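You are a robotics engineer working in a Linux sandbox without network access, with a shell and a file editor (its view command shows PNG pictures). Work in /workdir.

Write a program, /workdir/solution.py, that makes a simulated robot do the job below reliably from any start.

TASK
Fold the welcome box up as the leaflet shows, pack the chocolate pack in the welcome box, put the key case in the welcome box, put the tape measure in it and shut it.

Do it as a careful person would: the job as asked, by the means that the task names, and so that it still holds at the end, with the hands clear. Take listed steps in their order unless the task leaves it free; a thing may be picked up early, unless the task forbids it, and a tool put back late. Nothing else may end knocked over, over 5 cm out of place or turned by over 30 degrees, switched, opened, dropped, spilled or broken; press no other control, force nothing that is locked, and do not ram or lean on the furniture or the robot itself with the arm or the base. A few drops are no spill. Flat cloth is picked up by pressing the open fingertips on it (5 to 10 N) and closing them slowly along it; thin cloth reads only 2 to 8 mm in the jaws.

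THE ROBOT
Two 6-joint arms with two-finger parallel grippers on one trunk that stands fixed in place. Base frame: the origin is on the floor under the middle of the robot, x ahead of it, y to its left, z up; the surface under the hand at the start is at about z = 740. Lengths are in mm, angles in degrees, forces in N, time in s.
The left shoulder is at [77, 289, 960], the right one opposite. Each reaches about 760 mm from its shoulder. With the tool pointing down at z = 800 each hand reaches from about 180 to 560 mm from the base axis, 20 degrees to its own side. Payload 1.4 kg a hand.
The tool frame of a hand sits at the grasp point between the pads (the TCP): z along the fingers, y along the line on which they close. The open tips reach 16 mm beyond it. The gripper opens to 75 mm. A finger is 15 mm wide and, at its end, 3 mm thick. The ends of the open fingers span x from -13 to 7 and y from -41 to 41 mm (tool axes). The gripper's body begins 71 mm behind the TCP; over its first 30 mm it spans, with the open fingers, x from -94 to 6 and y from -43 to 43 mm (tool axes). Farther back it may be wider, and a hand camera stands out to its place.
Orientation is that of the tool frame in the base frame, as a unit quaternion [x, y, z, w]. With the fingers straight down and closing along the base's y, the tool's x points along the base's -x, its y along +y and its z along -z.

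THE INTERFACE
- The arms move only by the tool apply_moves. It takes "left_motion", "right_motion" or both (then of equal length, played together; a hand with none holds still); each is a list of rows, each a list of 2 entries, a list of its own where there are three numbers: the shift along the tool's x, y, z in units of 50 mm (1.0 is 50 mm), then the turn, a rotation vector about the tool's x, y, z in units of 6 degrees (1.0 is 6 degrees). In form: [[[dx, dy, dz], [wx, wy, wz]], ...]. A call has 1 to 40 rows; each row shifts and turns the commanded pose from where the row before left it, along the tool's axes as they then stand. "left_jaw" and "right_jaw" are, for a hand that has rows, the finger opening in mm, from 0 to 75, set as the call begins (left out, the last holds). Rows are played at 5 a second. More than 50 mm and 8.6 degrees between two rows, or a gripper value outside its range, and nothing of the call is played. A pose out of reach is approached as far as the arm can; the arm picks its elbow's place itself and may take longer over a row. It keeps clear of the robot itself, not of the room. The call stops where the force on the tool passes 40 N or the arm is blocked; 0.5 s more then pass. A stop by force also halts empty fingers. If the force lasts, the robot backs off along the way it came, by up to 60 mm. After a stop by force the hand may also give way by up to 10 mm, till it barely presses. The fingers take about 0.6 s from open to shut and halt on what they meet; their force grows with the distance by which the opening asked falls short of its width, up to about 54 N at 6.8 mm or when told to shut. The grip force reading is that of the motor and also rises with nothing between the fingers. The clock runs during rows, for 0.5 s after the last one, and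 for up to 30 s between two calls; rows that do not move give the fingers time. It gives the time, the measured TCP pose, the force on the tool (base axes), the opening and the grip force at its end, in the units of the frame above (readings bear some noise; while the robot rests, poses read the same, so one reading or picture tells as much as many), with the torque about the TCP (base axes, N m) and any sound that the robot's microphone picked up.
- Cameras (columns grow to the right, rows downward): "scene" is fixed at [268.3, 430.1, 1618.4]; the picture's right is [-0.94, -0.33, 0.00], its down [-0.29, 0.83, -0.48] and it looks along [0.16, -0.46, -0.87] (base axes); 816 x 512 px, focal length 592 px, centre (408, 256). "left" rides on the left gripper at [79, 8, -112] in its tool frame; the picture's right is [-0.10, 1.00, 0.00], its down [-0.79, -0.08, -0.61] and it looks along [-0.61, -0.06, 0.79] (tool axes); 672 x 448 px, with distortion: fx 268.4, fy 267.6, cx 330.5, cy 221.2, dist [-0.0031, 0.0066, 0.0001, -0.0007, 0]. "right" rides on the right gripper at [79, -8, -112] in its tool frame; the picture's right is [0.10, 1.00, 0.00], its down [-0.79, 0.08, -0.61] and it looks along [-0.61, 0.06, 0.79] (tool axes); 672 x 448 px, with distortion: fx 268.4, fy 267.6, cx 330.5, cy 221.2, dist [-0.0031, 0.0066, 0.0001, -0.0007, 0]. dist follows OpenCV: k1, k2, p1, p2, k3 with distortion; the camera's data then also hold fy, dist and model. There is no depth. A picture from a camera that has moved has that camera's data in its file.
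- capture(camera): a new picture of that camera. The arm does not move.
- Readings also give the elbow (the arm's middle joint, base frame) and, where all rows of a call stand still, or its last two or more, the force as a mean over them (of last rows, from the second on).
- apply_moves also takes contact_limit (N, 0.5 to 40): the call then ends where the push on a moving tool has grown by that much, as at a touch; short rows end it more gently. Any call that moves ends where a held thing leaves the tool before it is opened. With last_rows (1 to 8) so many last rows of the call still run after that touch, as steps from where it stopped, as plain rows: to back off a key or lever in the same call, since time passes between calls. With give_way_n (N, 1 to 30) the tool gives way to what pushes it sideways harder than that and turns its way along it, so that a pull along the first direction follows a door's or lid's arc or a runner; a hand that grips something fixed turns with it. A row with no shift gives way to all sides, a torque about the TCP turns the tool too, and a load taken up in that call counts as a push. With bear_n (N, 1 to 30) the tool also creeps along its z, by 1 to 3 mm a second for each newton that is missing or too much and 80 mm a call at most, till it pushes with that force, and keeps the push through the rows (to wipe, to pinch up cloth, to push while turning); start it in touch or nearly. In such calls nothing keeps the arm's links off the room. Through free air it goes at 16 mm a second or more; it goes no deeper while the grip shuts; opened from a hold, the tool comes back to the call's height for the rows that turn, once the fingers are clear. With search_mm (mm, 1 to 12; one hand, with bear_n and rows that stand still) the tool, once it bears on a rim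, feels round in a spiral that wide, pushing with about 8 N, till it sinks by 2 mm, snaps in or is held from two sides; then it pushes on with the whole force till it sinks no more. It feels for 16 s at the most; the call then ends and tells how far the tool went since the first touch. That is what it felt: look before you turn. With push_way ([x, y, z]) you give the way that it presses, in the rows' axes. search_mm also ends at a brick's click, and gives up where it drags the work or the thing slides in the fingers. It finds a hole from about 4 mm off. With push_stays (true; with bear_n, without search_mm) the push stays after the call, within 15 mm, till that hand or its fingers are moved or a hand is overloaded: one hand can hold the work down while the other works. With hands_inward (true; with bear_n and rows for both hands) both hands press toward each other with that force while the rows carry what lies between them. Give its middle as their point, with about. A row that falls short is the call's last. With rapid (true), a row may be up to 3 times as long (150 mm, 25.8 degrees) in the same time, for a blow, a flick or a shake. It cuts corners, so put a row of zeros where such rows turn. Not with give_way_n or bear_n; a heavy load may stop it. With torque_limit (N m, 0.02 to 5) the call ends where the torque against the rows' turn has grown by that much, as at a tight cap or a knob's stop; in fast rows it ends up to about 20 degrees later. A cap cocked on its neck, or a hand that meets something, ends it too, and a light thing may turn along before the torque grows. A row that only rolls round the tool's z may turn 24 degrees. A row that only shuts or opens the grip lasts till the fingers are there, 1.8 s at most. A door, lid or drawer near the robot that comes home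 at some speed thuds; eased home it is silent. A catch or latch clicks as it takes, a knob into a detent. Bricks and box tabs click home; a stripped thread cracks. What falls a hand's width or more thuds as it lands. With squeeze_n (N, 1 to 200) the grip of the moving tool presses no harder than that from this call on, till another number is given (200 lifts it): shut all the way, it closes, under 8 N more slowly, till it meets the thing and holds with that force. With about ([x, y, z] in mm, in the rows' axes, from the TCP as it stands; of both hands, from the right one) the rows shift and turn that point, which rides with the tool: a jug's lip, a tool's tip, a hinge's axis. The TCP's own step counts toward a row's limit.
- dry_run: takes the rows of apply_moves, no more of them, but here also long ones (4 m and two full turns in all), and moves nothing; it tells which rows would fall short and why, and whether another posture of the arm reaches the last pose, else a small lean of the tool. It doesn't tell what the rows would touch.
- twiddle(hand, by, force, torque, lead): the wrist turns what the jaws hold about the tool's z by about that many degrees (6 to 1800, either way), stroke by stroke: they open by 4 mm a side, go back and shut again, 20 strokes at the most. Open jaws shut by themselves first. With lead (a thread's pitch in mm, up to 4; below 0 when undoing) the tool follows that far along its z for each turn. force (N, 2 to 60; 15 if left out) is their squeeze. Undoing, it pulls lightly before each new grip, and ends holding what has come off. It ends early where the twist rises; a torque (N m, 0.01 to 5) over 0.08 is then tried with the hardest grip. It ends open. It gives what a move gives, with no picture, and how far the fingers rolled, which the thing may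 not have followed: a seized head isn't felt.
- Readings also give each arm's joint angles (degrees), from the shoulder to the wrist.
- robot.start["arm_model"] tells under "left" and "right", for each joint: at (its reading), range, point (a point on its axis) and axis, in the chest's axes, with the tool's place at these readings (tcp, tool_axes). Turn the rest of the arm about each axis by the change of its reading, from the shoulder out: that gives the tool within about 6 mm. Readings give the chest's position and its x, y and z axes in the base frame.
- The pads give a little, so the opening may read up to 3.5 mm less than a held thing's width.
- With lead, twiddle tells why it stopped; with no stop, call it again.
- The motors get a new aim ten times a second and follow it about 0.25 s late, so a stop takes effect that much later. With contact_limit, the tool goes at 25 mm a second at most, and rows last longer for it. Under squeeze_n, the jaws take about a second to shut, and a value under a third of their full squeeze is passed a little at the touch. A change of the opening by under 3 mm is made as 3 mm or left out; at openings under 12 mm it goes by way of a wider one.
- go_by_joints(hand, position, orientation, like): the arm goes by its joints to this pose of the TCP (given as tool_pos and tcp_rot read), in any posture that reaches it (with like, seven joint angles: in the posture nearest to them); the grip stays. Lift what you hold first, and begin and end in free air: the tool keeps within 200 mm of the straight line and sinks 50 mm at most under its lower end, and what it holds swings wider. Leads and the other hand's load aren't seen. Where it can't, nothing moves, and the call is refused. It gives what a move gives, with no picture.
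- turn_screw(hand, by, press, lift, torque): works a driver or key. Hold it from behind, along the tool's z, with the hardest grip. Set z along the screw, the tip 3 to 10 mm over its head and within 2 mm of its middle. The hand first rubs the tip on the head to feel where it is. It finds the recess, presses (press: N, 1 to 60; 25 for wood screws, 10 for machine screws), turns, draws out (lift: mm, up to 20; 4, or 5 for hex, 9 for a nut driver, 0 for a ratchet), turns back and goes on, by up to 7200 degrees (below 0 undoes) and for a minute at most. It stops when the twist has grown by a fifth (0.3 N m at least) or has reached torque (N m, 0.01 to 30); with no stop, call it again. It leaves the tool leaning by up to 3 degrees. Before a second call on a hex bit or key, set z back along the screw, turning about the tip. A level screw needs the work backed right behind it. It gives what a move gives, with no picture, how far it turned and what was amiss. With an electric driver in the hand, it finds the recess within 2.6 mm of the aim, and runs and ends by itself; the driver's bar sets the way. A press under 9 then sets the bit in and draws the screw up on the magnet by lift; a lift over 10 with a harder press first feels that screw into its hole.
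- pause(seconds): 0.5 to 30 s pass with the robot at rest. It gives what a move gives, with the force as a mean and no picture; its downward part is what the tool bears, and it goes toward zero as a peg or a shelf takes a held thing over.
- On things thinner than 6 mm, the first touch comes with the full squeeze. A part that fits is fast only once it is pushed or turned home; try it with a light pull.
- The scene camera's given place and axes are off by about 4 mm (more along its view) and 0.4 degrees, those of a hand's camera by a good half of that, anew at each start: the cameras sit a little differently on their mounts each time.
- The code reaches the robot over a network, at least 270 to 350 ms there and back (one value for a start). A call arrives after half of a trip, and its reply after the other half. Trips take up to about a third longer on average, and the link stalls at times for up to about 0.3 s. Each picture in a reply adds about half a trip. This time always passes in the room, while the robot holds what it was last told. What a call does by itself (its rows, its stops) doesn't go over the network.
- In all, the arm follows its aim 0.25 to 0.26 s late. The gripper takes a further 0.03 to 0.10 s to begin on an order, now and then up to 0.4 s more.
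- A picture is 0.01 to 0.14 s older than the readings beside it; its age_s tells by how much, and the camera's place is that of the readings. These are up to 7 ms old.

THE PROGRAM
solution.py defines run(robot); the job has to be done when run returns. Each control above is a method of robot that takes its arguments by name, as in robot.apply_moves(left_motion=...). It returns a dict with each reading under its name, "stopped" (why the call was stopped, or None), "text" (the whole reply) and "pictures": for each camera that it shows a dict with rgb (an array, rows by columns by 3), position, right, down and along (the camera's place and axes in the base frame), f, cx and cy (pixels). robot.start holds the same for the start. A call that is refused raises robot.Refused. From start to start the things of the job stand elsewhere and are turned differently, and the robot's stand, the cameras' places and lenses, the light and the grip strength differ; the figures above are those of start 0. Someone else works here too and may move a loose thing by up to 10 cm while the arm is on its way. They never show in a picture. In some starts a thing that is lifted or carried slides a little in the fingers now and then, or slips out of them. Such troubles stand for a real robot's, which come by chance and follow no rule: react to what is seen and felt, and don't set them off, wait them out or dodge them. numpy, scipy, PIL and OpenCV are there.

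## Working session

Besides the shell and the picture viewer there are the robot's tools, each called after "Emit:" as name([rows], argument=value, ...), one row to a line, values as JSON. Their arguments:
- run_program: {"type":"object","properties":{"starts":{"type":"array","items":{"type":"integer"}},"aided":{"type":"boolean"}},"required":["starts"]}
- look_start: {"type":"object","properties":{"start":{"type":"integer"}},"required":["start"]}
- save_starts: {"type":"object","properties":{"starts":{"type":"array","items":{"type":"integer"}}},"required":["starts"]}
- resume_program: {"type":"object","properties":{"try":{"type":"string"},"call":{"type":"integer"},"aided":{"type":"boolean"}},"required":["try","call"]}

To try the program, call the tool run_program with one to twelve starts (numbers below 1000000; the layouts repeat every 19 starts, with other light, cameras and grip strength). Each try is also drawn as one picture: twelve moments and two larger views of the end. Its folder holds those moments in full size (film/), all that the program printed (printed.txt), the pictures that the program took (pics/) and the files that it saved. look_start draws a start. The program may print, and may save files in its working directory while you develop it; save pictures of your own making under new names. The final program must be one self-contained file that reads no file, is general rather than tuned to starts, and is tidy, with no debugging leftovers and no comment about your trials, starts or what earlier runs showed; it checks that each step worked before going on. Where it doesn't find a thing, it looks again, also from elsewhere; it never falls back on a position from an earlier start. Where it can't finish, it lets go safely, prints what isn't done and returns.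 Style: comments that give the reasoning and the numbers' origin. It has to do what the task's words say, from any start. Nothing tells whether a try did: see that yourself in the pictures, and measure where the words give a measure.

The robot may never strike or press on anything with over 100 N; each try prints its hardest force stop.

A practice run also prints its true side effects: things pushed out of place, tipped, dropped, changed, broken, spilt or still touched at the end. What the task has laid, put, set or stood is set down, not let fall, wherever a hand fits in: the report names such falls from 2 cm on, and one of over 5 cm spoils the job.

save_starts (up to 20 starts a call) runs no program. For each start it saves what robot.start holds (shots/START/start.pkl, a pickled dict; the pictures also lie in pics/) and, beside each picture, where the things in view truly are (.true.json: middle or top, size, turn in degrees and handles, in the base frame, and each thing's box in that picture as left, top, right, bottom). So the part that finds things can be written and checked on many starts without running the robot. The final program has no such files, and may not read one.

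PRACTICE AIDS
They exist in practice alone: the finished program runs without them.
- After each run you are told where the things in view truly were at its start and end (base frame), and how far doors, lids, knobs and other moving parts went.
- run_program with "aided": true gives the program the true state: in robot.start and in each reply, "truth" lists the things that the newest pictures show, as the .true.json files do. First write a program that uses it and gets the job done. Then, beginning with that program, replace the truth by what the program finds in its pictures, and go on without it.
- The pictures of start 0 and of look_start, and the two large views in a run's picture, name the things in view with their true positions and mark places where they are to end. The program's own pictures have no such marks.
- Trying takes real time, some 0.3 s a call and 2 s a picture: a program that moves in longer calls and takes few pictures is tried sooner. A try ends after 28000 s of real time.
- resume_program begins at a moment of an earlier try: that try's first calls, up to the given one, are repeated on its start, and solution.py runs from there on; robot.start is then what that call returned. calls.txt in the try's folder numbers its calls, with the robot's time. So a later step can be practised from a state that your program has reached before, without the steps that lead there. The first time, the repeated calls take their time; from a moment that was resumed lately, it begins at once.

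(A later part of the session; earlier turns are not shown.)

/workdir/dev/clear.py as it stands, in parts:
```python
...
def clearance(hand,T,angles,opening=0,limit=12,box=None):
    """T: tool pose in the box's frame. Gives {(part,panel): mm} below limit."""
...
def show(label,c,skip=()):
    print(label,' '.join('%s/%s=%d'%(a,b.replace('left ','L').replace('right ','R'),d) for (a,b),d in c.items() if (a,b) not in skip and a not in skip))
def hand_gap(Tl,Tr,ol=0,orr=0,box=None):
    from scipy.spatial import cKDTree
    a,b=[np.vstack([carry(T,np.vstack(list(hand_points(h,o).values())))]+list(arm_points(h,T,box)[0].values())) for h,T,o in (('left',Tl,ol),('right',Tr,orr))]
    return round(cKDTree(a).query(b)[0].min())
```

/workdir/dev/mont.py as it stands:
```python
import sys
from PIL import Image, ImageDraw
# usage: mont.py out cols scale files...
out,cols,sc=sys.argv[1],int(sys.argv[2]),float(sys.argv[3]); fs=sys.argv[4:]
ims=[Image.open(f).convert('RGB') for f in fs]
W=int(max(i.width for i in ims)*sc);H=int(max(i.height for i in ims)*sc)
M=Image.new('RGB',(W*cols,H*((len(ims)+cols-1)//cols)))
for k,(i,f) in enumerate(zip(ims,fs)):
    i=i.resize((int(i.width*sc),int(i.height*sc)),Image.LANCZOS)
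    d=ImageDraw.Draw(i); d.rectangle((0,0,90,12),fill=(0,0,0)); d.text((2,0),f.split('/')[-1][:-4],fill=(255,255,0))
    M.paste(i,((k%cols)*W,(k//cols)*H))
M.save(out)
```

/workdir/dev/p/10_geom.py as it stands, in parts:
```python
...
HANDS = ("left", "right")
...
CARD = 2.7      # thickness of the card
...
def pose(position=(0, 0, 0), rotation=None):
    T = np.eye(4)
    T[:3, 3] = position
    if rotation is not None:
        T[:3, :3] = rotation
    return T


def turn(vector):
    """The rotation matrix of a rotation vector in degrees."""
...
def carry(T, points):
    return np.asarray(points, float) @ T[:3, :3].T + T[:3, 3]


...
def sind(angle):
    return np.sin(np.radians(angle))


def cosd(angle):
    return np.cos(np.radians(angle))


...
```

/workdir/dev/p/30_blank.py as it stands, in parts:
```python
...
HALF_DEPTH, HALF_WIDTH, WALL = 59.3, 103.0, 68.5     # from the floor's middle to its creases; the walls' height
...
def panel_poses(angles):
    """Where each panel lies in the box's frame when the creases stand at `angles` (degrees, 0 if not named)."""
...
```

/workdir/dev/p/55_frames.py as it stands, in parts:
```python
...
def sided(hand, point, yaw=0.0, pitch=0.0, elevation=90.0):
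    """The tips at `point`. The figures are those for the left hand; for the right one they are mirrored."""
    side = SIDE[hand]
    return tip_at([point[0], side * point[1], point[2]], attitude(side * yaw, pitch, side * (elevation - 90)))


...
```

```bash
cd /workdir; ls runs | tail -5; cat runs/057_start2/log.txt | cut -c1-220; cat dev/last.sh; cat dev/dry.py | head -80
```

```text
053_start2
054_start2
055_start2
056_start2
057_start2
>> folding the back wall
#75 thrust R (285,-2,4) d(-3,-2,1) F(-7.5,0.2,-0.5) |  box 398,2,741 y-86 t0
#76 lifted R (251,-2,126) d(-4,-2,0) F(-6.6,0.4,-2.2) | B=11 lid=22 tuck=7 box 398,2,741 y-86 t0
#78 let go R (310,0,129) d(0,0,2) F(0.0,0.3,-0.1) |  box 398,2,741 y-86 t0
#80 under R (273,0,37) d(1,0,1) F(-0.4,0.2,0.1) | lid=8 box 398,2,741 y-86 t0
#81 pinch 2.2 R (274,1,43) d(-6,1,8) F(0.9,-0.2,-2.1) | lid=12 tuck=18 box 398,2,741 y-86 t0
#82 swung L (-10,1,-0) d(2,1,-3) F(-0.6,-0.4,-19.1) R (72,2,220) d(5,2,-5) F(-2.3,-0.3,4.4) | B=79 lid=13 tuck=-8 box 399,-1,741 y-86 t0
   #87 ['the right forearm leant on something, up to 13 N']
#87 behind L (-12,2,-0) d(0,2,-3) F(-0.7,-0.6,-19.6) R (126,11,26) d(16,11,4) F(-9.7,0.6,-3.9) | B=30 lid=15 tuck=-3 box 399,0,741 y-87 t0
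   #88 ['the right forearm leant on something, up to 8 N']
#88 over L (-11,2,-0) d(1,2,-3) F(0.3,-0.4,-19.3) R (12,-5,37) d(2,-5,14) F(-7.8,2.9,-13.9) | B=142 lid=-16 Lbe=-14 Rbe=-14 box 399,0,741 y-87 t0
#89 held L (-11,2,-0) d(1,2,-3) F(0.3,-0.4,-19.3) R (12,-5,37) d(1,-5,14) F(-7.4,2.9,-13.3) | B=143 lid=-16 Lbe=-17 Rbe=-17 box 399,0,741 y-87 t0
#95 inspected | B=82 lid=-3 tuck=-2 Lbe=-6 Rbe=-6 box 399,0,741 y-87 t0
>> folding the front wall
#100 tipped L (-150,-23,5) d(0,1,-0) F(0.4,0.4,-0.1) R (187,0,187) d(0,0,1) F(0.0,0.4,0.1) | B=68 lid=-3 tuck=-2 box 400,-5,751 y-87 t9
#104 let go L (-115,-24,4) d(-1,0,0) F(1.3,0.6,-0.4) R (126,-1,268) d(1,-1,0) F(-0.5,0.1,-1.5) | B=81 lid=-3 tuck=-2 box 402,-5,745 y-87 t4
#107 hold L (-116,-24,3) d(-2,0,-1) F(1.3,0.5,0.1) R (17,-28,-1) d(1,-4,-2) F(0.4,0.1,-21.0) | F=8 B=80 lid=-3 Lbe=-6 Rbe=-6 box 402,-5,741 y-87 t0
#108 over L (-17,-24,31) d(-8,0,7) F(8.2,0.9,-8.8) R (17,-29,-1) d(1,-5,-2) F(-0.6,-0.1,-22.4) | F=140 B=80 lid=-3 Lfe=-10 Lbe=-6 Rfe=-10 Rbe=-6 box 402,-5,741 y-87 t0
#109 held L (-16,-24,31) d(-7,0,7) F(7.9,0.9,-8.6) R (17,-29,-2) d(1,-5,-3) F(-0.4,-0.0,-22.0) | F=141 B=80 lid=-3 Lfe=-13 Lbe=-6 Rfe=-13 Rbe=-6 box 402,-5,741 y-87 t0
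#116 inspected | F=84 B=80 lid=-3 tuck=-2 Lfe=-1 Lbe=-6 Rfe=-1 Rbe=-6 box 402,-5,741 y-87 t0
>> turning the box back
#119 pinch 2.5 L (-64,30,48) d(1,0,-2) F(-0.2,0.1,1.1) | F=84 B=80 lid=-3 tuck=-2 Lfe=-1 Lbe=-6 Rfe=-1 box 402,-4,742 y-87 t0
#125 inspected | Lfe=-1 Rfe=-1 Rbe=-6 box 403,6,741 y-18 t0
>> turning the box back
#128 pinch 2.5 L (-65,31,48) d(-1,1,-2) F(-0.4,0.0,1.1) | F=83 B=78 lid=-3 Lfe=-1 Lbe=-6 Rfe=-1 box 401,6,742 y-18 t0
#134 inspected | Lfe=-1 Rfe=-1 Rbe=-6 box 408,3,742 y0 t0
>> folding the left ears
#141 ear L (50,68,17) d(6,2,-0) F(1.8,-1.5,-0.6) | F=82 B=70 lid=-3 Lfe=-1 Lbe=162 Rfe=-1 Rbe=-6 box 408,3,741 y0 t0
#145 ear L (-49,66,14) d(-6,0,-2) F(-1.6,-0.4,-0.4) | F=76 B=70 Lfe=172 Lbe=96 Rfe=-1 Rbe=-6 box 408,2,741 y0 t0
#153 inspected | Lfe=103 Lbe=96 Rfe=-1 box 408,2,741 y1 t0
>> folding the right ears
#160 ear R (47,-70,17) d(3,-4,-0) F(1.1,1.0,-0.4) | F=75 B=71 Lfe=103 Lbe=96 Rfe=-1 Rbe=156 box 408,2,741 y1 t0
#164 ear R (-49,-66,15) d(-6,0,-2) F(-2.3,-0.7,-0.1) | F=74 B=71 Lfe=103 Lbe=96 Rfe=172 Rbe=93 box 409,3,741 y0 t0
#172 inspected | Lfe=103 Lbe=96 Rfe=103 box 409,3,741 y0 t0
>> rolling the left side wall
#183 thrust L (2,225,2) d(2,-4,-0) F(0.2,-6.1,0.8) | F=73 B=71 Lfe=103 Lbe=96 Rfe=98 Rbe=93 box 409,3,741 y0 t0
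#184 lifted L (2,209,55) d(2,-12,6) F(0.3,-4.9,0.2) | F=73 B=71 Lfe=103 Lbe=96 Lo=2 Lt=23 Li=17 Rfe=98 Rbe=93 box 409,3,741 y0 t0
#186 let go L (1,252,52) d(1,1,-0) F(0.1,-0.3,-0.3) | F=73 B=71 Lfe=103 Lt=8 Li=4 Rfe=98 Rbe=93 box 409,3,741 y0 t0
#188 under L (1,213,35) d(1,1,-1) F(0.1,0.0,0.4) | F=73 B=71 Lfe=103 Lbe=96 Lo=2 Lt=10 Li=6 Rfe=98 Rbe=93 box 409,3,741 y0 t0
#189 pinch 2.2 L (1,218,35) d(1,-1,1) F(-0.4,0.6,0.2) | F=73 B=71 Lfe=103 Lbe=96 Lo=5 Lt=16 Li=12 Rfe=98 Rbe=93 box 409,3,741 y0 t0
#190 swung L (-1,111,123) d(-1,3,1) F(0.2,-2.3,2.2) | F=73 B=71 Lfe=103 Lbe=96 Lo=86 Lt=2 Li=-5 Rfe=98 Rbe=93 box 408,3,741 y0 t0
#196 behind L (-1,214,56) d(-1,0,-1) F(-0.3,0.4,0.5) | F=73 B=71 Lfe=103 Lbe=96 Lo=47 Lt=7 Li=-1 Rfe=98 Rbe=93 box 408,3,741 y0 t0
#197 roll L (0,110,98) d(0,-1,-0) F(0.3,-1.5,-1.3) | F=73 B=71 Lfe=103 Lbe=98 Lo=93 Lt=15 Li=5 Rfe=98 Rbe=93 box 408,3,741 y0 t0
#198 roll L (0,86,80) d(0,-5,2) F(0.5,-1.0,-4.9) | F=73 B=71 Lfe=107 Lbe=106 Lo=95 Lt=43 Li=14 Rfe=98 Rbe=93 box 408,3,741 y0 t0
#203 rolled 37.0 L (3,85,48) d(3,-3,16) F(5.8,-1.4,-11.4) | F=72 B=71 Lfe=97 Lbe=97 Lo=92 Lt=30 Li=102 Rfe=98 Rbe=93 box 409,3,741 y0 t0
   #204 STOPPED stopped in row 2 (right hand): the force on the tool passed its limit at 40 N (the readings are from after the stop); the commanded pose is now the measured one
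SNAG stopped in row 2 (right hand): the force on the tool passed its limit at 40 N (the readings are from after the stop); the commanded pose is now the measured one
#213 inspected | Lfe=88 Lo=54 Lt=28 Li=60 Rfe=91 Rbe=93 box 413,-4,741 y1 t0
>> rolling the left side wall
#219 behind L (-2,215,56) d(-2,0,-2) F(-0.3,0.1,0.4) | F=73 B=72 Lfe=88 Lbe=86 Lo=54 Lt=28 Li=60 Rfe=91 Rbe=93 box 413,-4,741 y1 t0
#220 roll L (-1,108,98) d(-1,-2,-0) F(-0.0,-0.6,-0.8) | F=73 B=72 Lfe=88 Lbe=86 Lo=54 Lt=28 Li=60 Rfe=91 Rbe=93 box 413,-4,741 y1 t0
#221 roll L (-1,94,87) d(-1,3,9) F(2.5,-4.6,-8.3) | F=73 B=71 Lfe=89 Lbe=91 Lo=57 Lt=41 Li=71 Rfe=91 Rbe=93 box 413,-4,741 y1 t0
#226 rolled 36.4 L (10,129,46) d(10,41,13) F(1.2,-6.8,-9.3) | F=81 B=75 Lfe=79 Lbe=72 Lo=21 Lt=48 Li=77 Rfe=91 Rbe=93 box 414,-4,741 y0 t0
#231 squeezed 10.1 L (27,145,34) d(-1,46,13) F(9.1,-4.9,-28.8) | F=84 B=75 Lfe=83 Lbe=78 Li=121 Rfe=91 Rbe=93 box 416,-8,741 y-2 t0
   #234 STOPPED stopped in row 5 (left hand): the arm was blocked (hand on something outside); the commanded pose is now the measured one
SNAG stopped in row 5 (left hand): the arm was blocked (hand on something outside); the commanded pose is now the measured one
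#243 inspected | Lfe=103 Lo=19 Lt=18 Li=83 Rfe=88 Rbe=93 box 415,-12,741 y-1 t0
>> rolling the left side wall
#251 swung L (-2,139,93) d(-2,33,9) F(1.3,-9.0,-4.0) | F=73 B=74 Lfe=102 Lbe=96 Lo=34 Lt=10 Li=46 Rfe=88 Rbe=92 box 419,-34,741 y0 t0
#257 behind L (-1,215,55) d(-1,0,-2) F(-1.0,-0.0,-0.3) | F=73 B=74 Lfe=102 Lbe=96 Lo=12 Lt=10 Li=64 Rfe=88 Rbe=92 box 418,-34,741 y0 t0
#258 roll L (0,108,101) d(0,-3,2) F(-0.1,-0.6,-0.7) | F=73 B=74 Lfe=102 Lbe=96 Lo=19 Lt=15 Li=77 Rfe=88 Rbe=92 box 419,-34,741 y0 t0
#259 roll L (-4,94,72) d(-4,3,-6) F(0.4,-1.6,-3.0) | F=73 B=74 Lfe=102 Lbe=96 Lo=14 Lt=21 Li=98 Rfe=88 Rbe=92 box 419,-34,741 y0 t0
#264 rolled 36.1 L (-6,94,27) d(-6,6,-6) F(-0.5,-0.3,-0.3) | F=73 B=74 Lfe=89 Lbe=96 Lo=4 Lt=30 Li=130 Rfe=88 Rbe=92 box 418,-34,741 y0 t0
#269 squeezed 8.7 L (31,93,21) d(3,-6,0) F(-4.5,1.5,-5.2) | F=77 B=73 Lfe=80 Lbe=96 Lt=29 Li=137 Rfe=88 Rbe=92 box 418,-34,741 y0 t0
   #272 STOPPED stopped in row 5 (left hand): the arm was blocked (hand on something outside); the commanded pose is now the measured one
SNAG stopped in row 5 (left hand): the arm was blocked (hand on something outside); the commanded pose is now the measured one
#281 inspected | Lfe=83 Lo=16 Lt=18 Li=81 Rfe=88 Rbe=92 box 418,-34,741 y1 t0
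>> rolling the left side wall
#289 swung L (0,138,97) d(0,32,11) F(1.1,-8.9,-5.1) | F=76 B=73 Lfe=84 Lbe=96 Lo=40 Lt=9 Li=40 Rfe=88 Rbe=92 box 422,-52,741 y2 t0
#295 behind L (-1,215,57) d(-1,1,-0) F(0.2,-0.2,0.2) | F=76 B=73 Lfe=84 Lo=11 Lt=10 Li=61 Rfe=88 Rbe=92 box 421,-52,741 y2 t0
#296 roll L (0,107,99) d(0,-4,1) F(-0.0,-0.0,0.3) | F=76 B=73 Lfe=84 Lbe=96 Lo=21 Lt=16 Li=78 Rfe=88 Rbe=92 box 421,-52,741 y2 t0
#297 roll L (-3,93,73) d(-3,2,-6) F(-0.3,-0.3,-0.4) | F=76 B=73 Lfe=84 Lbe=96 Lo=15 Lt=22 Li=100 Rfe=88 Rbe=92 box 421,-52,741 y2 t0
#302 rolled 36.4 L (-6,95,27) d(-6,7,-5) F(0.5,-0.6,-1.8) | F=76 B=73 Lfe=84 Lbe=96 Lo=4 Lt=31 Li=129 Rfe=88 Rbe=92 box 421,-52,741 y2 t0
#307 squeezed 9.5 L (21,97,12) d(-7,-2,-9) F(-4.3,1.8,-2.0) | F=77 B=72 Lfe=76 Lbe=96 Lt=32 Li=144 Rfe=88 Rbe=92 box 422,-52,741 y2 t0
#310 pressed L (20,102,8) d(-8,2,-11) F(-6.3,1.7,-6.5) | F=80 B=72 Lfe=82 Lbe=97 Lt=33 Li=144 Rfe=88 Rbe=92 box 422,-51,741 y2 t0
#317 inspected | Lfe=83 Lo=17 Lt=18 Li=86 Rfe=88 Rbe=92 box 422,-50,741 y2 t0
GAVE UP GiveUp('rolling the left side wall')
end Lfe=83 Lo=17 Lt=18 Li=86 Rfe=88 Rbe=92 box 422,-50,741 y2 t0 t 723.1
#!/bin/bash
# last.sh [cols scale [pattern]] : log and pictures of the newest run
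cd /workdir; d=$(ls -td runs/*/ | head -1); echo $d $(date +%H:%M)
grep -v "^\(left\|right\) [0-9]" $d/log.txt | cut -c1-220; tail -n 5 $d/printed.txt
f=$(ls $d/s[0-9]*${3}*.png 2>/dev/null); [ -n "$f" ] && python3 dev/mont.py /tmp/a.png ${1:-3} ${2:-0.7} $f
"""Run the job against a perfect fake robot: checks reach, code errors and (with -c) the clearance of free moves."""
import sys, os, pickle, json, glob, numpy as np, traceback
sys.path.insert(0,'/workdir/dev'); os.chdir('/tmp')
G={}; exec(compile(open('/workdir/solution.py').read(),'/workdir/solution.py','exec'),G)
import clear
Rig=G['Rig']; CHECK='-c' in sys.argv
class R:
    class Refused(Exception): pass
low={}; hits={}
def caller():
    f=[f for f in traceback.extract_stack() if f.filename.endswith('solution.py') and f.name not in ('move','travel','_aim','hold_down','let_up','settle','carry_level')][-1]
    return f.name,f.lineno
def send(self,rows,jaws,holding=False,**options):
    self.robot.n+=1; self.reply=dict(self.reply)
    for h in jaws: self.reply[h+'_grip_width']=jaws[h] if jaws[h] else (49.5 if 'squeeze_n' in options else 2.0)
    if CHECK:
        B=self.belief.box()
        for h in rows:
            if np.linalg.norm(self.push[h])>0: continue
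            for T in rows[h][::2]+rows[h][-1:]:
                w=self.reply[h+'_grip_width']
                for (a,b),d in clear.clearance(h,G['inv'](B)@T,self.angles,0 if w<3 else round(w),8,B).items():
                    if a!='joints': k=hits.setdefault((*caller(),h[0]),{}); k[a,b]=min(d,k.get((a,b),99))
        n=max(len(r) for r in rows.values())
        for i in list(range(0,n,3))+[n-1]:
            P={h:G['inv'](B)@(rows[h][i] if h in rows else self.command[h]) for h in G['HANDS']}
            if np.linalg.norm(P['left'][:3,3]-P['right'][:3,3])<330:
                d=clear.hand_gap(P['left'],P['right'],self.reply['left_grip_width'],self.reply['right_grip_width'],B)
                if d<35: k=hits.setdefault((*caller(),'-'),{}); k['hands','gap']=min(d,k.get(('hands','gap'),99))
    for h in rows:
        T=self.arms[h].forward(self.wanted[h])[0]
        self.reply[h+'_tool_pos']=T[:3,3]; self.reply[h+'_tcp_rot']=G['Rotation'].from_matrix(T[:3,:3]).as_quat()
        q=np.zeros(7); q[G['JOINTS']]=self.wanted[h]; self.reply[h+'_joint angles']=q
        self.command[h]=rows[h][-1]
    if caller()[0]=='lock_side': self.clicks+=1
Rig._play=send; Rig.wait=lambda s,t:None; Rig.take_over=Rig.rest
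row=Rig._aim
def _row(self,hand,q):
    a=self.arms[hand]; c=q+self.lead[hand]+a.giving(q)@self.push[hand]; m=np.minimum(c-a.limits[:,0],a.limits[:,1]-c)
    if m.min()<2.5: k=(*caller(),hand[0],int(m.argmin())); low[k]=min(round(float(m.min()),1),low.get(k,9))
    return row(self,hand,q)
Rig._aim=_row; Rig.look=lambda s,c:None; Rig.firmer=lambda s,h:s.push[h]
for k in ('snap','state','mark','gauge','fit_box','log'): G[k]=lambda *a,**k:None
rake=G['rake']
def _rake(rig,name,place,to): rake(rig,name,place,to); rig.items[name]=np.r_[to,place[2]]; print('  raked',name,place,to)
G['rake']=_rake
aside=G['set_aside']
def _aside(rig,name,free): p=rig.items[name]; aside(rig,name,free); print('  aside',name,p,rig.items[name])
G['set_aside']=_aside
def back(rig): 
    e=sys.exc_info()[1]; print('  SNAG',e,[(f.name,f.lineno) for f in traceback.extract_tb(e.__traceback__) if f.name not in('move','achieve','<lambda>')]); raise G['GiveUp']()
G['back_off']=back; G['print']=lambda *a:None
for n in [int(a) for a in sys.argv[1:] if a!='-c']:
    R.start=pickle.load(open('/workdir/shots/%d/start.pkl'%n,'rb')); seen={}
    for f in sorted(glob.glob('/workdir/shots/%d/pics/*.true.json'%n)):
        for t in json.load(open(f))['things']: seen.setdefault(t['name'],t)
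    def survey(rig):
        b=seen['welcome box']; rig.belief.mean[-3:]=[*b['centre'][:2],b['yaw']+90]; rig.move(dict(G['PARK']))
    G['survey']=survey
    G['find_item']=lambda rig,name:rig.items.setdefault(name,np.array([*seen[name]['centre'][:2],seen[name]['yaw']]))
    G['sight_item']=lambda rig,name,p:rig.items[name]
    G['check_packed']=lambda rig,name:(G['inspect'](rig),rig.packed.append(name))
    print(n)
    try: G['job'](Rig(G['Counting'](R())))
    except (G['GiveUp'],G['Snag']) as e: print('  GIVEUP',e,[(f.name,f.lineno) for f in traceback.extract_tb(e.__traceback__)][2:])
print('tight joints:',low)
for k,v in hits.items(): clear.show(k,v)
```

```bash
cd /workdir; cat dev/clear.py; ls runs/057_start2 | head -50
```

```text
"""Offline clearance between a hand and the box's panels."""
import numpy as np, glob, pickle, cv2
_g={}
exec("".join(open(f).read() for f in sorted(glob.glob("/workdir/dev/p/[1-5]*.py"))),_g); globals().update(_g)
def _box(x0,x1,y0,y1,z0,z1,s=5):
    g=np.stack(np.meshgrid(*[np.linspace(a,b,max(2,int((b-a)/s)+1)) for a,b in ((x0,x1),(y0,y1),(z0,z1))],indexing='ij'),-1)
    m=np.ones(g.shape[:3],bool); m[1:-1,1:-1,1:-1]=False
    return g[m]
def _cyl(c,axis,r,h):
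    axis=unit(axis); a=unit(np.cross(axis,[0.3,0.5,0.7])); b=np.cross(axis,a)
    return np.array([np.array(c)+axis*t+rr*(a*cosd(k)+b*sind(k)) for t in np.linspace(-h/2,h/2,int(h/7)+2) for k in range(0,360,12) for rr in ((r,r*.66,r*.33) if abs(t)==h/2 else (r,))])
def hand_points(hand,opening=0):
    P={'tip':[],'finger':[]}
    for d in np.arange(0,80,3.):
        th=np.interp(d,[0,26,62,80],[3,7.8,23,25]); x0=-6-d*0.727
        for s in (1,-1):
            pts=[[x,s*(opening/2+y),15.3-d] for x in np.linspace(x0,5,int((5-x0)/4)+2) for y in (0,th)]+[[x,s*(opening/2+y),15.3-d] for x in (x0,5) for y in np.linspace(0,th,int(th/4)+2)]
            P['tip' if d<14 else 'finger']+=pts
    w=max(43,opening/2+25)
    P['plate']=_box(-94,6,-w,w,-101,-65)
    P['motor']=_cyl([-44,0,-150],[0,0,1],34,100)
    c=np.array([90,8*SIDE[hand],-124.])
    P['camera']=c+_box(-14,14,-14,14,-14,14)
    P['stalk']=np.vstack([_cyl((c+[-20,0,-140])/2*[1,0,1]+[0,c[1],0],c*[1,0,1]-[-20,0,-140],6,100)])
    return {k:np.array(v,float) for k,v in P.items()}
def _poly_dist(p,line):
    a=np.array([l[:2] for l in line],float); b=np.roll(a,-1,0); e=b-a
    t=np.clip(((p[:,None]-a)*e).sum(2)/(e*e).sum(1),0,1)
    d=np.linalg.norm(p[:,None]-a-t[...,None]*e,axis=2).min(1)
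    cross=((a[:,1]>p[:,None,1])!=(b[:,1]>p[:,None,1]))&(p[:,None,0]<a[:,0]+(p[:,None,1]-a[:,1])*e[:,0]/(e[:,1]+1e-12))
    return np.where(cross.sum(1)%2==1,0,d)
_H={}
_st=pickle.load(open('/workdir/shots/2/start.pkl','rb'))
ARMS={h:Arm(_st['arm_model'][h],pose(_st['chest position'])) for h in HANDS}
BOX=pose([400,0,TABLE])
def arm_points(hand,T,box=None):
    box=BOX if box is None else box; a=ARMS[hand]; W=box@T
    q=np.array([np.degrees(np.arctan2(W[1,3]-300*SIDE[hand],W[0,3]-60))*-1*0+a.zero[0],*a.zero[1:]])
    for t in (0.25,0.5,0.75,1): q,room=a.inverse(between(a.tool,W,t),q)
    F,p,ax=a.forward(q); B=inv(box)
    c=p[5]+ax[5]*((p[4]-p[5])@ax[5]); out=unit(p[4]-c)
    P={'j5':_cyl(c+72*out,out,31,66),'j4':_cyl(p[3],ax[3],34,70),'fore':_cyl((p[2]+p[3])/2,p[3]-p[2],27,np.linalg.norm(p[3]-p[2]))}
    return {k:carry(B,v) for k,v in P.items()},q,room
def clearance(hand,T,angles,opening=0,limit=12,box=None):
    """T: tool pose in the box's frame. Gives {(part,panel): mm} below limit."""
    if (hand,opening) not in _H: _H[hand,opening]=hand_points(hand,opening)
    out={}; poses=panel_poses(angles)
    parts,q,room=arm_points(hand,T,box)
    if room<6: out['joints',str(np.round(q))]=room
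    for part,w in {**{k:carry(T,v) for k,v in _H[hand,opening].items()},**parts}.items():
        if w[:,2].min()<limit and part!='tip': out[part,'table']=round(w[:,2].min())
        for name,P in poses.items():
            if name=='floor' and part=='tip': continue
            l=carry(inv(P),w); h=abs(l[:,2]-CARD/2); near=h<limit+2
            if not near.any(): continue
            d=np.hypot(np.maximum(h[near]-CARD/2,0),_poly_dist(l[near,:2],PANELS[name][3])).min()
            if d<limit: out[part,name]=round(d)
    return out
def show(label,c,skip=()):
    print(label,' '.join('%s/%s=%d'%(a,b.replace('left ','L').replace('right ','R'),d) for (a,b),d in c.items() if (a,b) not in skip and a not in skip))
def hand_gap(Tl,Tr,ol=0,orr=0,box=None):
    from scipy.spatial import cKDTree
    a,b=[np.vstack([carry(T,np.vstack(list(hand_points(h,o).values())))]+list(arm_points(h,T,box)[0].values())) for h,T,o in (('left',Tl,ol),('right',Tr,orr))]
    return round(cKDTree(a).query(b)[0].min())
calls.txt
ck_065.pkl
ck_095.pkl
ck_116.pkl
ck_125.pkl
ck_134.pkl
ck_153.pkl
ck_172.pkl
ck_213.pkl
ck_243.pkl
ck_281.pkl
d095_box.pkl
d116_box.pkl
d125_box.pkl
d134_box.pkl
d153_box.pkl
d172_box.pkl
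d213_box.pkl
d243_box.pkl
d281_box.pkl
d317_box.pkl
film
film.png
log.txt
pics
printed.txt
solution.py
```

```bash
cd /workdir; cat > /tmp/c1.py <<'E'
import sys; sys.path.insert(0,'/workdir/dev')
from clear import *
for B in (70,82,94):
  ang={'back':B,'front':B,'lid':-3,'tuck':-2,**{f'{h} {w} ear':95 for h in HANDS for w in('front','back')}}
  for way,cands in ((1,[(0,0,35),(0,-8,35),(0,0,28)]),(-1,[(0,38,45),(-30,20,50),(-90,20,90)])):
    for yaw,pitch,el in cands:
      for off in (7,22):
        P=panel_poses(ang)['back' if way>0 else 'front']
        pt=carry(P,[way*(HALF_DEPTH+46),80,CARD/2-off])
        show(f'B{B} way{way} {yaw,pitch,el} off{off}',clearance('left',sided('left',pt,yaw,pitch,el),ang,0,14))
E
python3 /tmp/c1.py
```

```text
B70 way1 (0, 0, 35) off7 tip/back=0 tip/lid=12 tip/Lback ear=6 finger/back=0 finger/lid=4 finger/Lback ear=0 finger/Lwing=0 plate/Lwing=0 motor/Lwing=5
B70 way1 (0, 0, 35) off22 tip/back=12 finger/back=6 finger/lid=10 finger/Lback ear=8 finger/Lwing=0 plate/Lwing=0 motor/Lwing=11
B70 way1 (0, -8, 35) off7 tip/back=0 tip/lid=12 tip/Lback ear=6 finger/back=0 finger/lid=4 finger/Lback ear=0 finger/Lwing=0 plate/Lwing=0 motor/Lwing=9
B70 way1 (0, -8, 35) off22 tip/back=13 finger/back=11 finger/lid=13 finger/Lback ear=12 finger/Lwing=1 plate/Lwing=0
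B70 way1 (0, 0, 28) off7 tip/back=0 tip/lid=13 tip/Lback ear=6 finger/back=0 finger/lid=7 finger/Lback ear=0 finger/Lwing=0 plate/Lwing=0
B70 way1 (0, 0, 28) off22 tip/back=12 finger/back=8 finger/lid=13 finger/Lback ear=9 finger/Lwing=0 plate/Lwing=0
B70 way-1 (0, 38, 45) off7 tip/front=0 tip/Lfront ear=2 finger/front=0 finger/Lfront ear=0
B70 way-1 (0, 38, 45) off22 tip/front=11 finger/front=9 finger/Lfront ear=11
B70 way-1 (-30, 20, 50) off7 tip/front=0 tip/Lfront ear=7 finger/front=0 finger/Lfront ear=0
B70 way-1 (-30, 20, 50) off22 tip/front=3 tip/Lfront ear=12 finger/front=0 finger/Lfront ear=0
B70 way-1 (-90, 20, 90) off7 tip/front=0 tip/Lfront ear=9 finger/front=0 finger/Lfront ear=3
B70 way-1 (-90, 20, 90) off22 tip/front=10 finger/front=2 finger/Lfront ear=4
B82 way1 (0, 0, 35) off7 tip/back=0 tip/lid=12 tip/Lback ear=6 finger/back=0 finger/lid=4 finger/Lback ear=0 finger/Lwing=0 plate/Lwing=0 motor/Lwing=13
B82 way1 (0, 0, 35) off22 tip/back=14 finger/back=12 finger/lid=13 finger/Lback ear=13 finger/Lwing=4 plate/Lwing=0
B82 way1 (0, -8, 35) off7 tip/back=0 tip/lid=11 tip/Lback ear=6 finger/back=0 finger/lid=4 finger/Lback ear=2 finger/Lwing=0 plate/Lwing=0
B82 way1 (0, -8, 35) off22 plate/Lwing=11
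B82 way1 (0, 0, 28) off7 tip/back=0 tip/lid=13 tip/Lback ear=6 finger/back=0 finger/lid=7 finger/Lback ear=0 finger/Lwing=0 plate/Lwing=0
B82 way1 (0, 0, 28) off22 tip/back=14 finger/back=12 finger/Lback ear=14 finger/Lwing=5 plate/Lwing=0
B82 way-1 (0, 38, 45) off7 tip/front=0 tip/Lfront ear=3 finger/front=0 finger/Lfront ear=1
B82 way-1 (0, 38, 45) off22 
B82 way-1 (-30, 20, 50) off7 tip/front=0 tip/Lfront ear=8 finger/front=0 finger/Lfront ear=0
B82 way-1 (-30, 20, 50) off22 tip/front=4 tip/Lfront ear=12 finger/front=0 finger/Lfront ear=0
B82 way-1 (-90, 20, 90) off7 tip/front=0 tip/Lfront ear=9 finger/front=0 finger/Lfront ear=4
B82 way-1 (-90, 20, 90) off22 tip/front=13 finger/front=8 finger/Lfront ear=10
B94 way1 (0, 0, 35) off7 tip/back=0 tip/lid=11 tip/Lback ear=6 finger/back=0 finger/lid=4 finger/Lback ear=2 finger/Lwing=2 plate/Lwing=1
B94 way1 (0, 0, 35) off22 
B94 way1 (0, -8, 35) off7 tip/back=0 tip/lid=11 tip/Lback ear=6 finger/back=3 finger/lid=6 finger/Lback ear=4 finger/Lwing=6 plate/Lwing=13
B94 way1 (0, -8, 35) off22 
B94 way1 (0, 0, 28) off7 tip/back=0 tip/lid=12 tip/Lback ear=6 finger/back=0 finger/lid=7 finger/Lback ear=2 finger/Lwing=2 plate/Lwing=1
B94 way1 (0, 0, 28) off22 
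B94 way-1 (0, 38, 45) off7 tip/front=1 tip/Lfront ear=4 finger/front=3 finger/Lfront ear=4
B94 way-1 (0, 38, 45) off22 
B94 way-1 (-30, 20, 50) off7 tip/front=0 tip/Lfront ear=8 finger/front=0 finger/Lfront ear=0 plate/Lwing=12
B94 way-1 (-30, 20, 50) off22 tip/front=6 tip/Lfront ear=13 finger/front=0 finger/Lfront ear=1
B94 way-1 (-90, 20, 90) off7 tip/front=1 tip/Lfront ear=10 finger/front=0 finger/Lfront ear=5 j5/tuck=13
B94 way-1 (-90, 20, 90) off22 finger/front=14
```

```bash
cd /workdir; cat > /tmp/c1.py <<'E'
import sys; sys.path.insert(0,'/workdir/dev')
from clear import *
def lid_frame(lid, back=90): return pose([HALF_DEPTH,0,CARD/2], turn([0, 90-back, 0])) @ pose([0,0,WALL], turn([0,-lid,0]))
def wing(hand, angle, lid, back, radius=20.0, along=45.0):
    point = (-radius * sind(angle), 92.5 + radius * cosd(angle), along)
    return lid_frame(lid,back) @ sided(hand, point, max(angle, 24) - 90, 58)
def front(hand,a,r,v=65,p=35): return pose([-HALF_DEPTH,0,CARD/2], turn([0, a-90, 0])) @ sided(hand,(0,v,r),-90,p)
H=pose([5, 0, 3], turn([0, -12, 0])) @ sided('right', (0, 40, 0), -90, 20)
for B,lid in ((70,-3),(82,-3),(96,4)):
  ang={'back':B,'front':B,'lid':lid,'tuck':-2,**{f'{h} {w} ear':95 for h in HANDS for w in('front','back')}}
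  show(f'B{B} holder',clearance('right',H,ang,0,20))
  for r,al in ((90,70),(55,57),(20,45)):
    T=wing('left',8,lid,B,r,al); show(f'  wing r{r} gap {hand_gap(T,H,50,0)}',clearance('left',T,ang,50,14))
  for r in (110,50):
    T=front('left',B,r); show(f'  front r{r} gap {hand_gap(T,H,36,0)}',clearance('left',T,ang,36,14))
E
python3 /tmp/c1.py
```

```text
B70 holder finger/table=14 finger/floor=11 plate/Rfront ear=19
  wing r90 gap 160 
  wing r55 gap 126 
  wing r20 gap 94 tip/Lwing=13 finger/Lwing=5
  front r110 gap 47 
  front r50 gap 40 finger/Lfront ear=12
B82 holder finger/table=14 finger/floor=11 plate/front=14
  wing r90 gap 153 
  wing r55 gap 117 
  wing r20 gap 83 tip/Lwing=13 finger/Lwing=5
  front r110 gap 43 
  front r50 gap 39 finger/Lfront ear=12
B96 holder finger/table=14 finger/floor=11 finger/front=16 plate/front=0 plate/lid=16 plate/Rwing=19 j5/lid=2 j5/tuck=0
  wing r90 gap 149 
  wing r55 gap 113 
  wing r20 gap 78 tip/Lwing=13 finger/Lwing=5
  front r110 gap 20 plate/tuck=13
  front r50 gap 32 finger/Lfront ear=12 j5/tuck=0
```

```bash
cd /workdir; cat >> /tmp/c1.py <<'E'
print()
for F,B,lid in ((70,70,-3),(90,93,2),(92,95,3)):
  ang={'back':B,'front':F,'lid':lid,'tuck':-2,**{f'{h} {w} ear':95 for h in HANDS for w in('front','back')}}
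  for v,p in ((45,25),(55,40),(60,50)):
    for r in (110,50):
      H=front('right',F,r,v,p); T=wing('left',8,lid,B,20,45)
      show(f'F{F} v{v} p{p} r{r} gap {hand_gap(T,H,50,36)}',clearance('right',H,ang,36,25),skip=[('tip','front'),('finger','front')])
E
python3 /tmp/c1.py | tail -18
```

```text
F70 v45 p25 r110 gap 206 
F70 v45 p25 r50 gap 183 
F70 v55 p40 r110 gap 215 
F70 v55 p40 r50 gap 208 finger/Rfront ear=17
F70 v60 p50 r110 gap 220 
F70 v60 p50 r50 gap 213 tip/Rfront ear=24 finger/Rfront ear=7
F90 v45 p25 r110 gap 104 
F90 v45 p25 r50 gap 107 j5/tuck=2
F90 v55 p40 r110 gap 144 
F90 v55 p40 r50 gap 148 finger/Rfront ear=17 j5/tuck=6
F90 v60 p50 r110 gap 167 
F90 v60 p50 r50 gap 174 tip/Rfront ear=24 finger/Rfront ear=7
F92 v45 p25 r110 gap 103 
F92 v45 p25 r50 gap 105 j5/tuck=0
F92 v55 p40 r110 gap 144 
F92 v55 p40 r50 gap 146 finger/Rfront ear=17 j5/tuck=0
F92 v60 p50 r110 gap 164 
F92 v60 p50 r50 gap 172 tip/Rfront ear=24 finger/Rfront ear=7 j5/tuck=19
```

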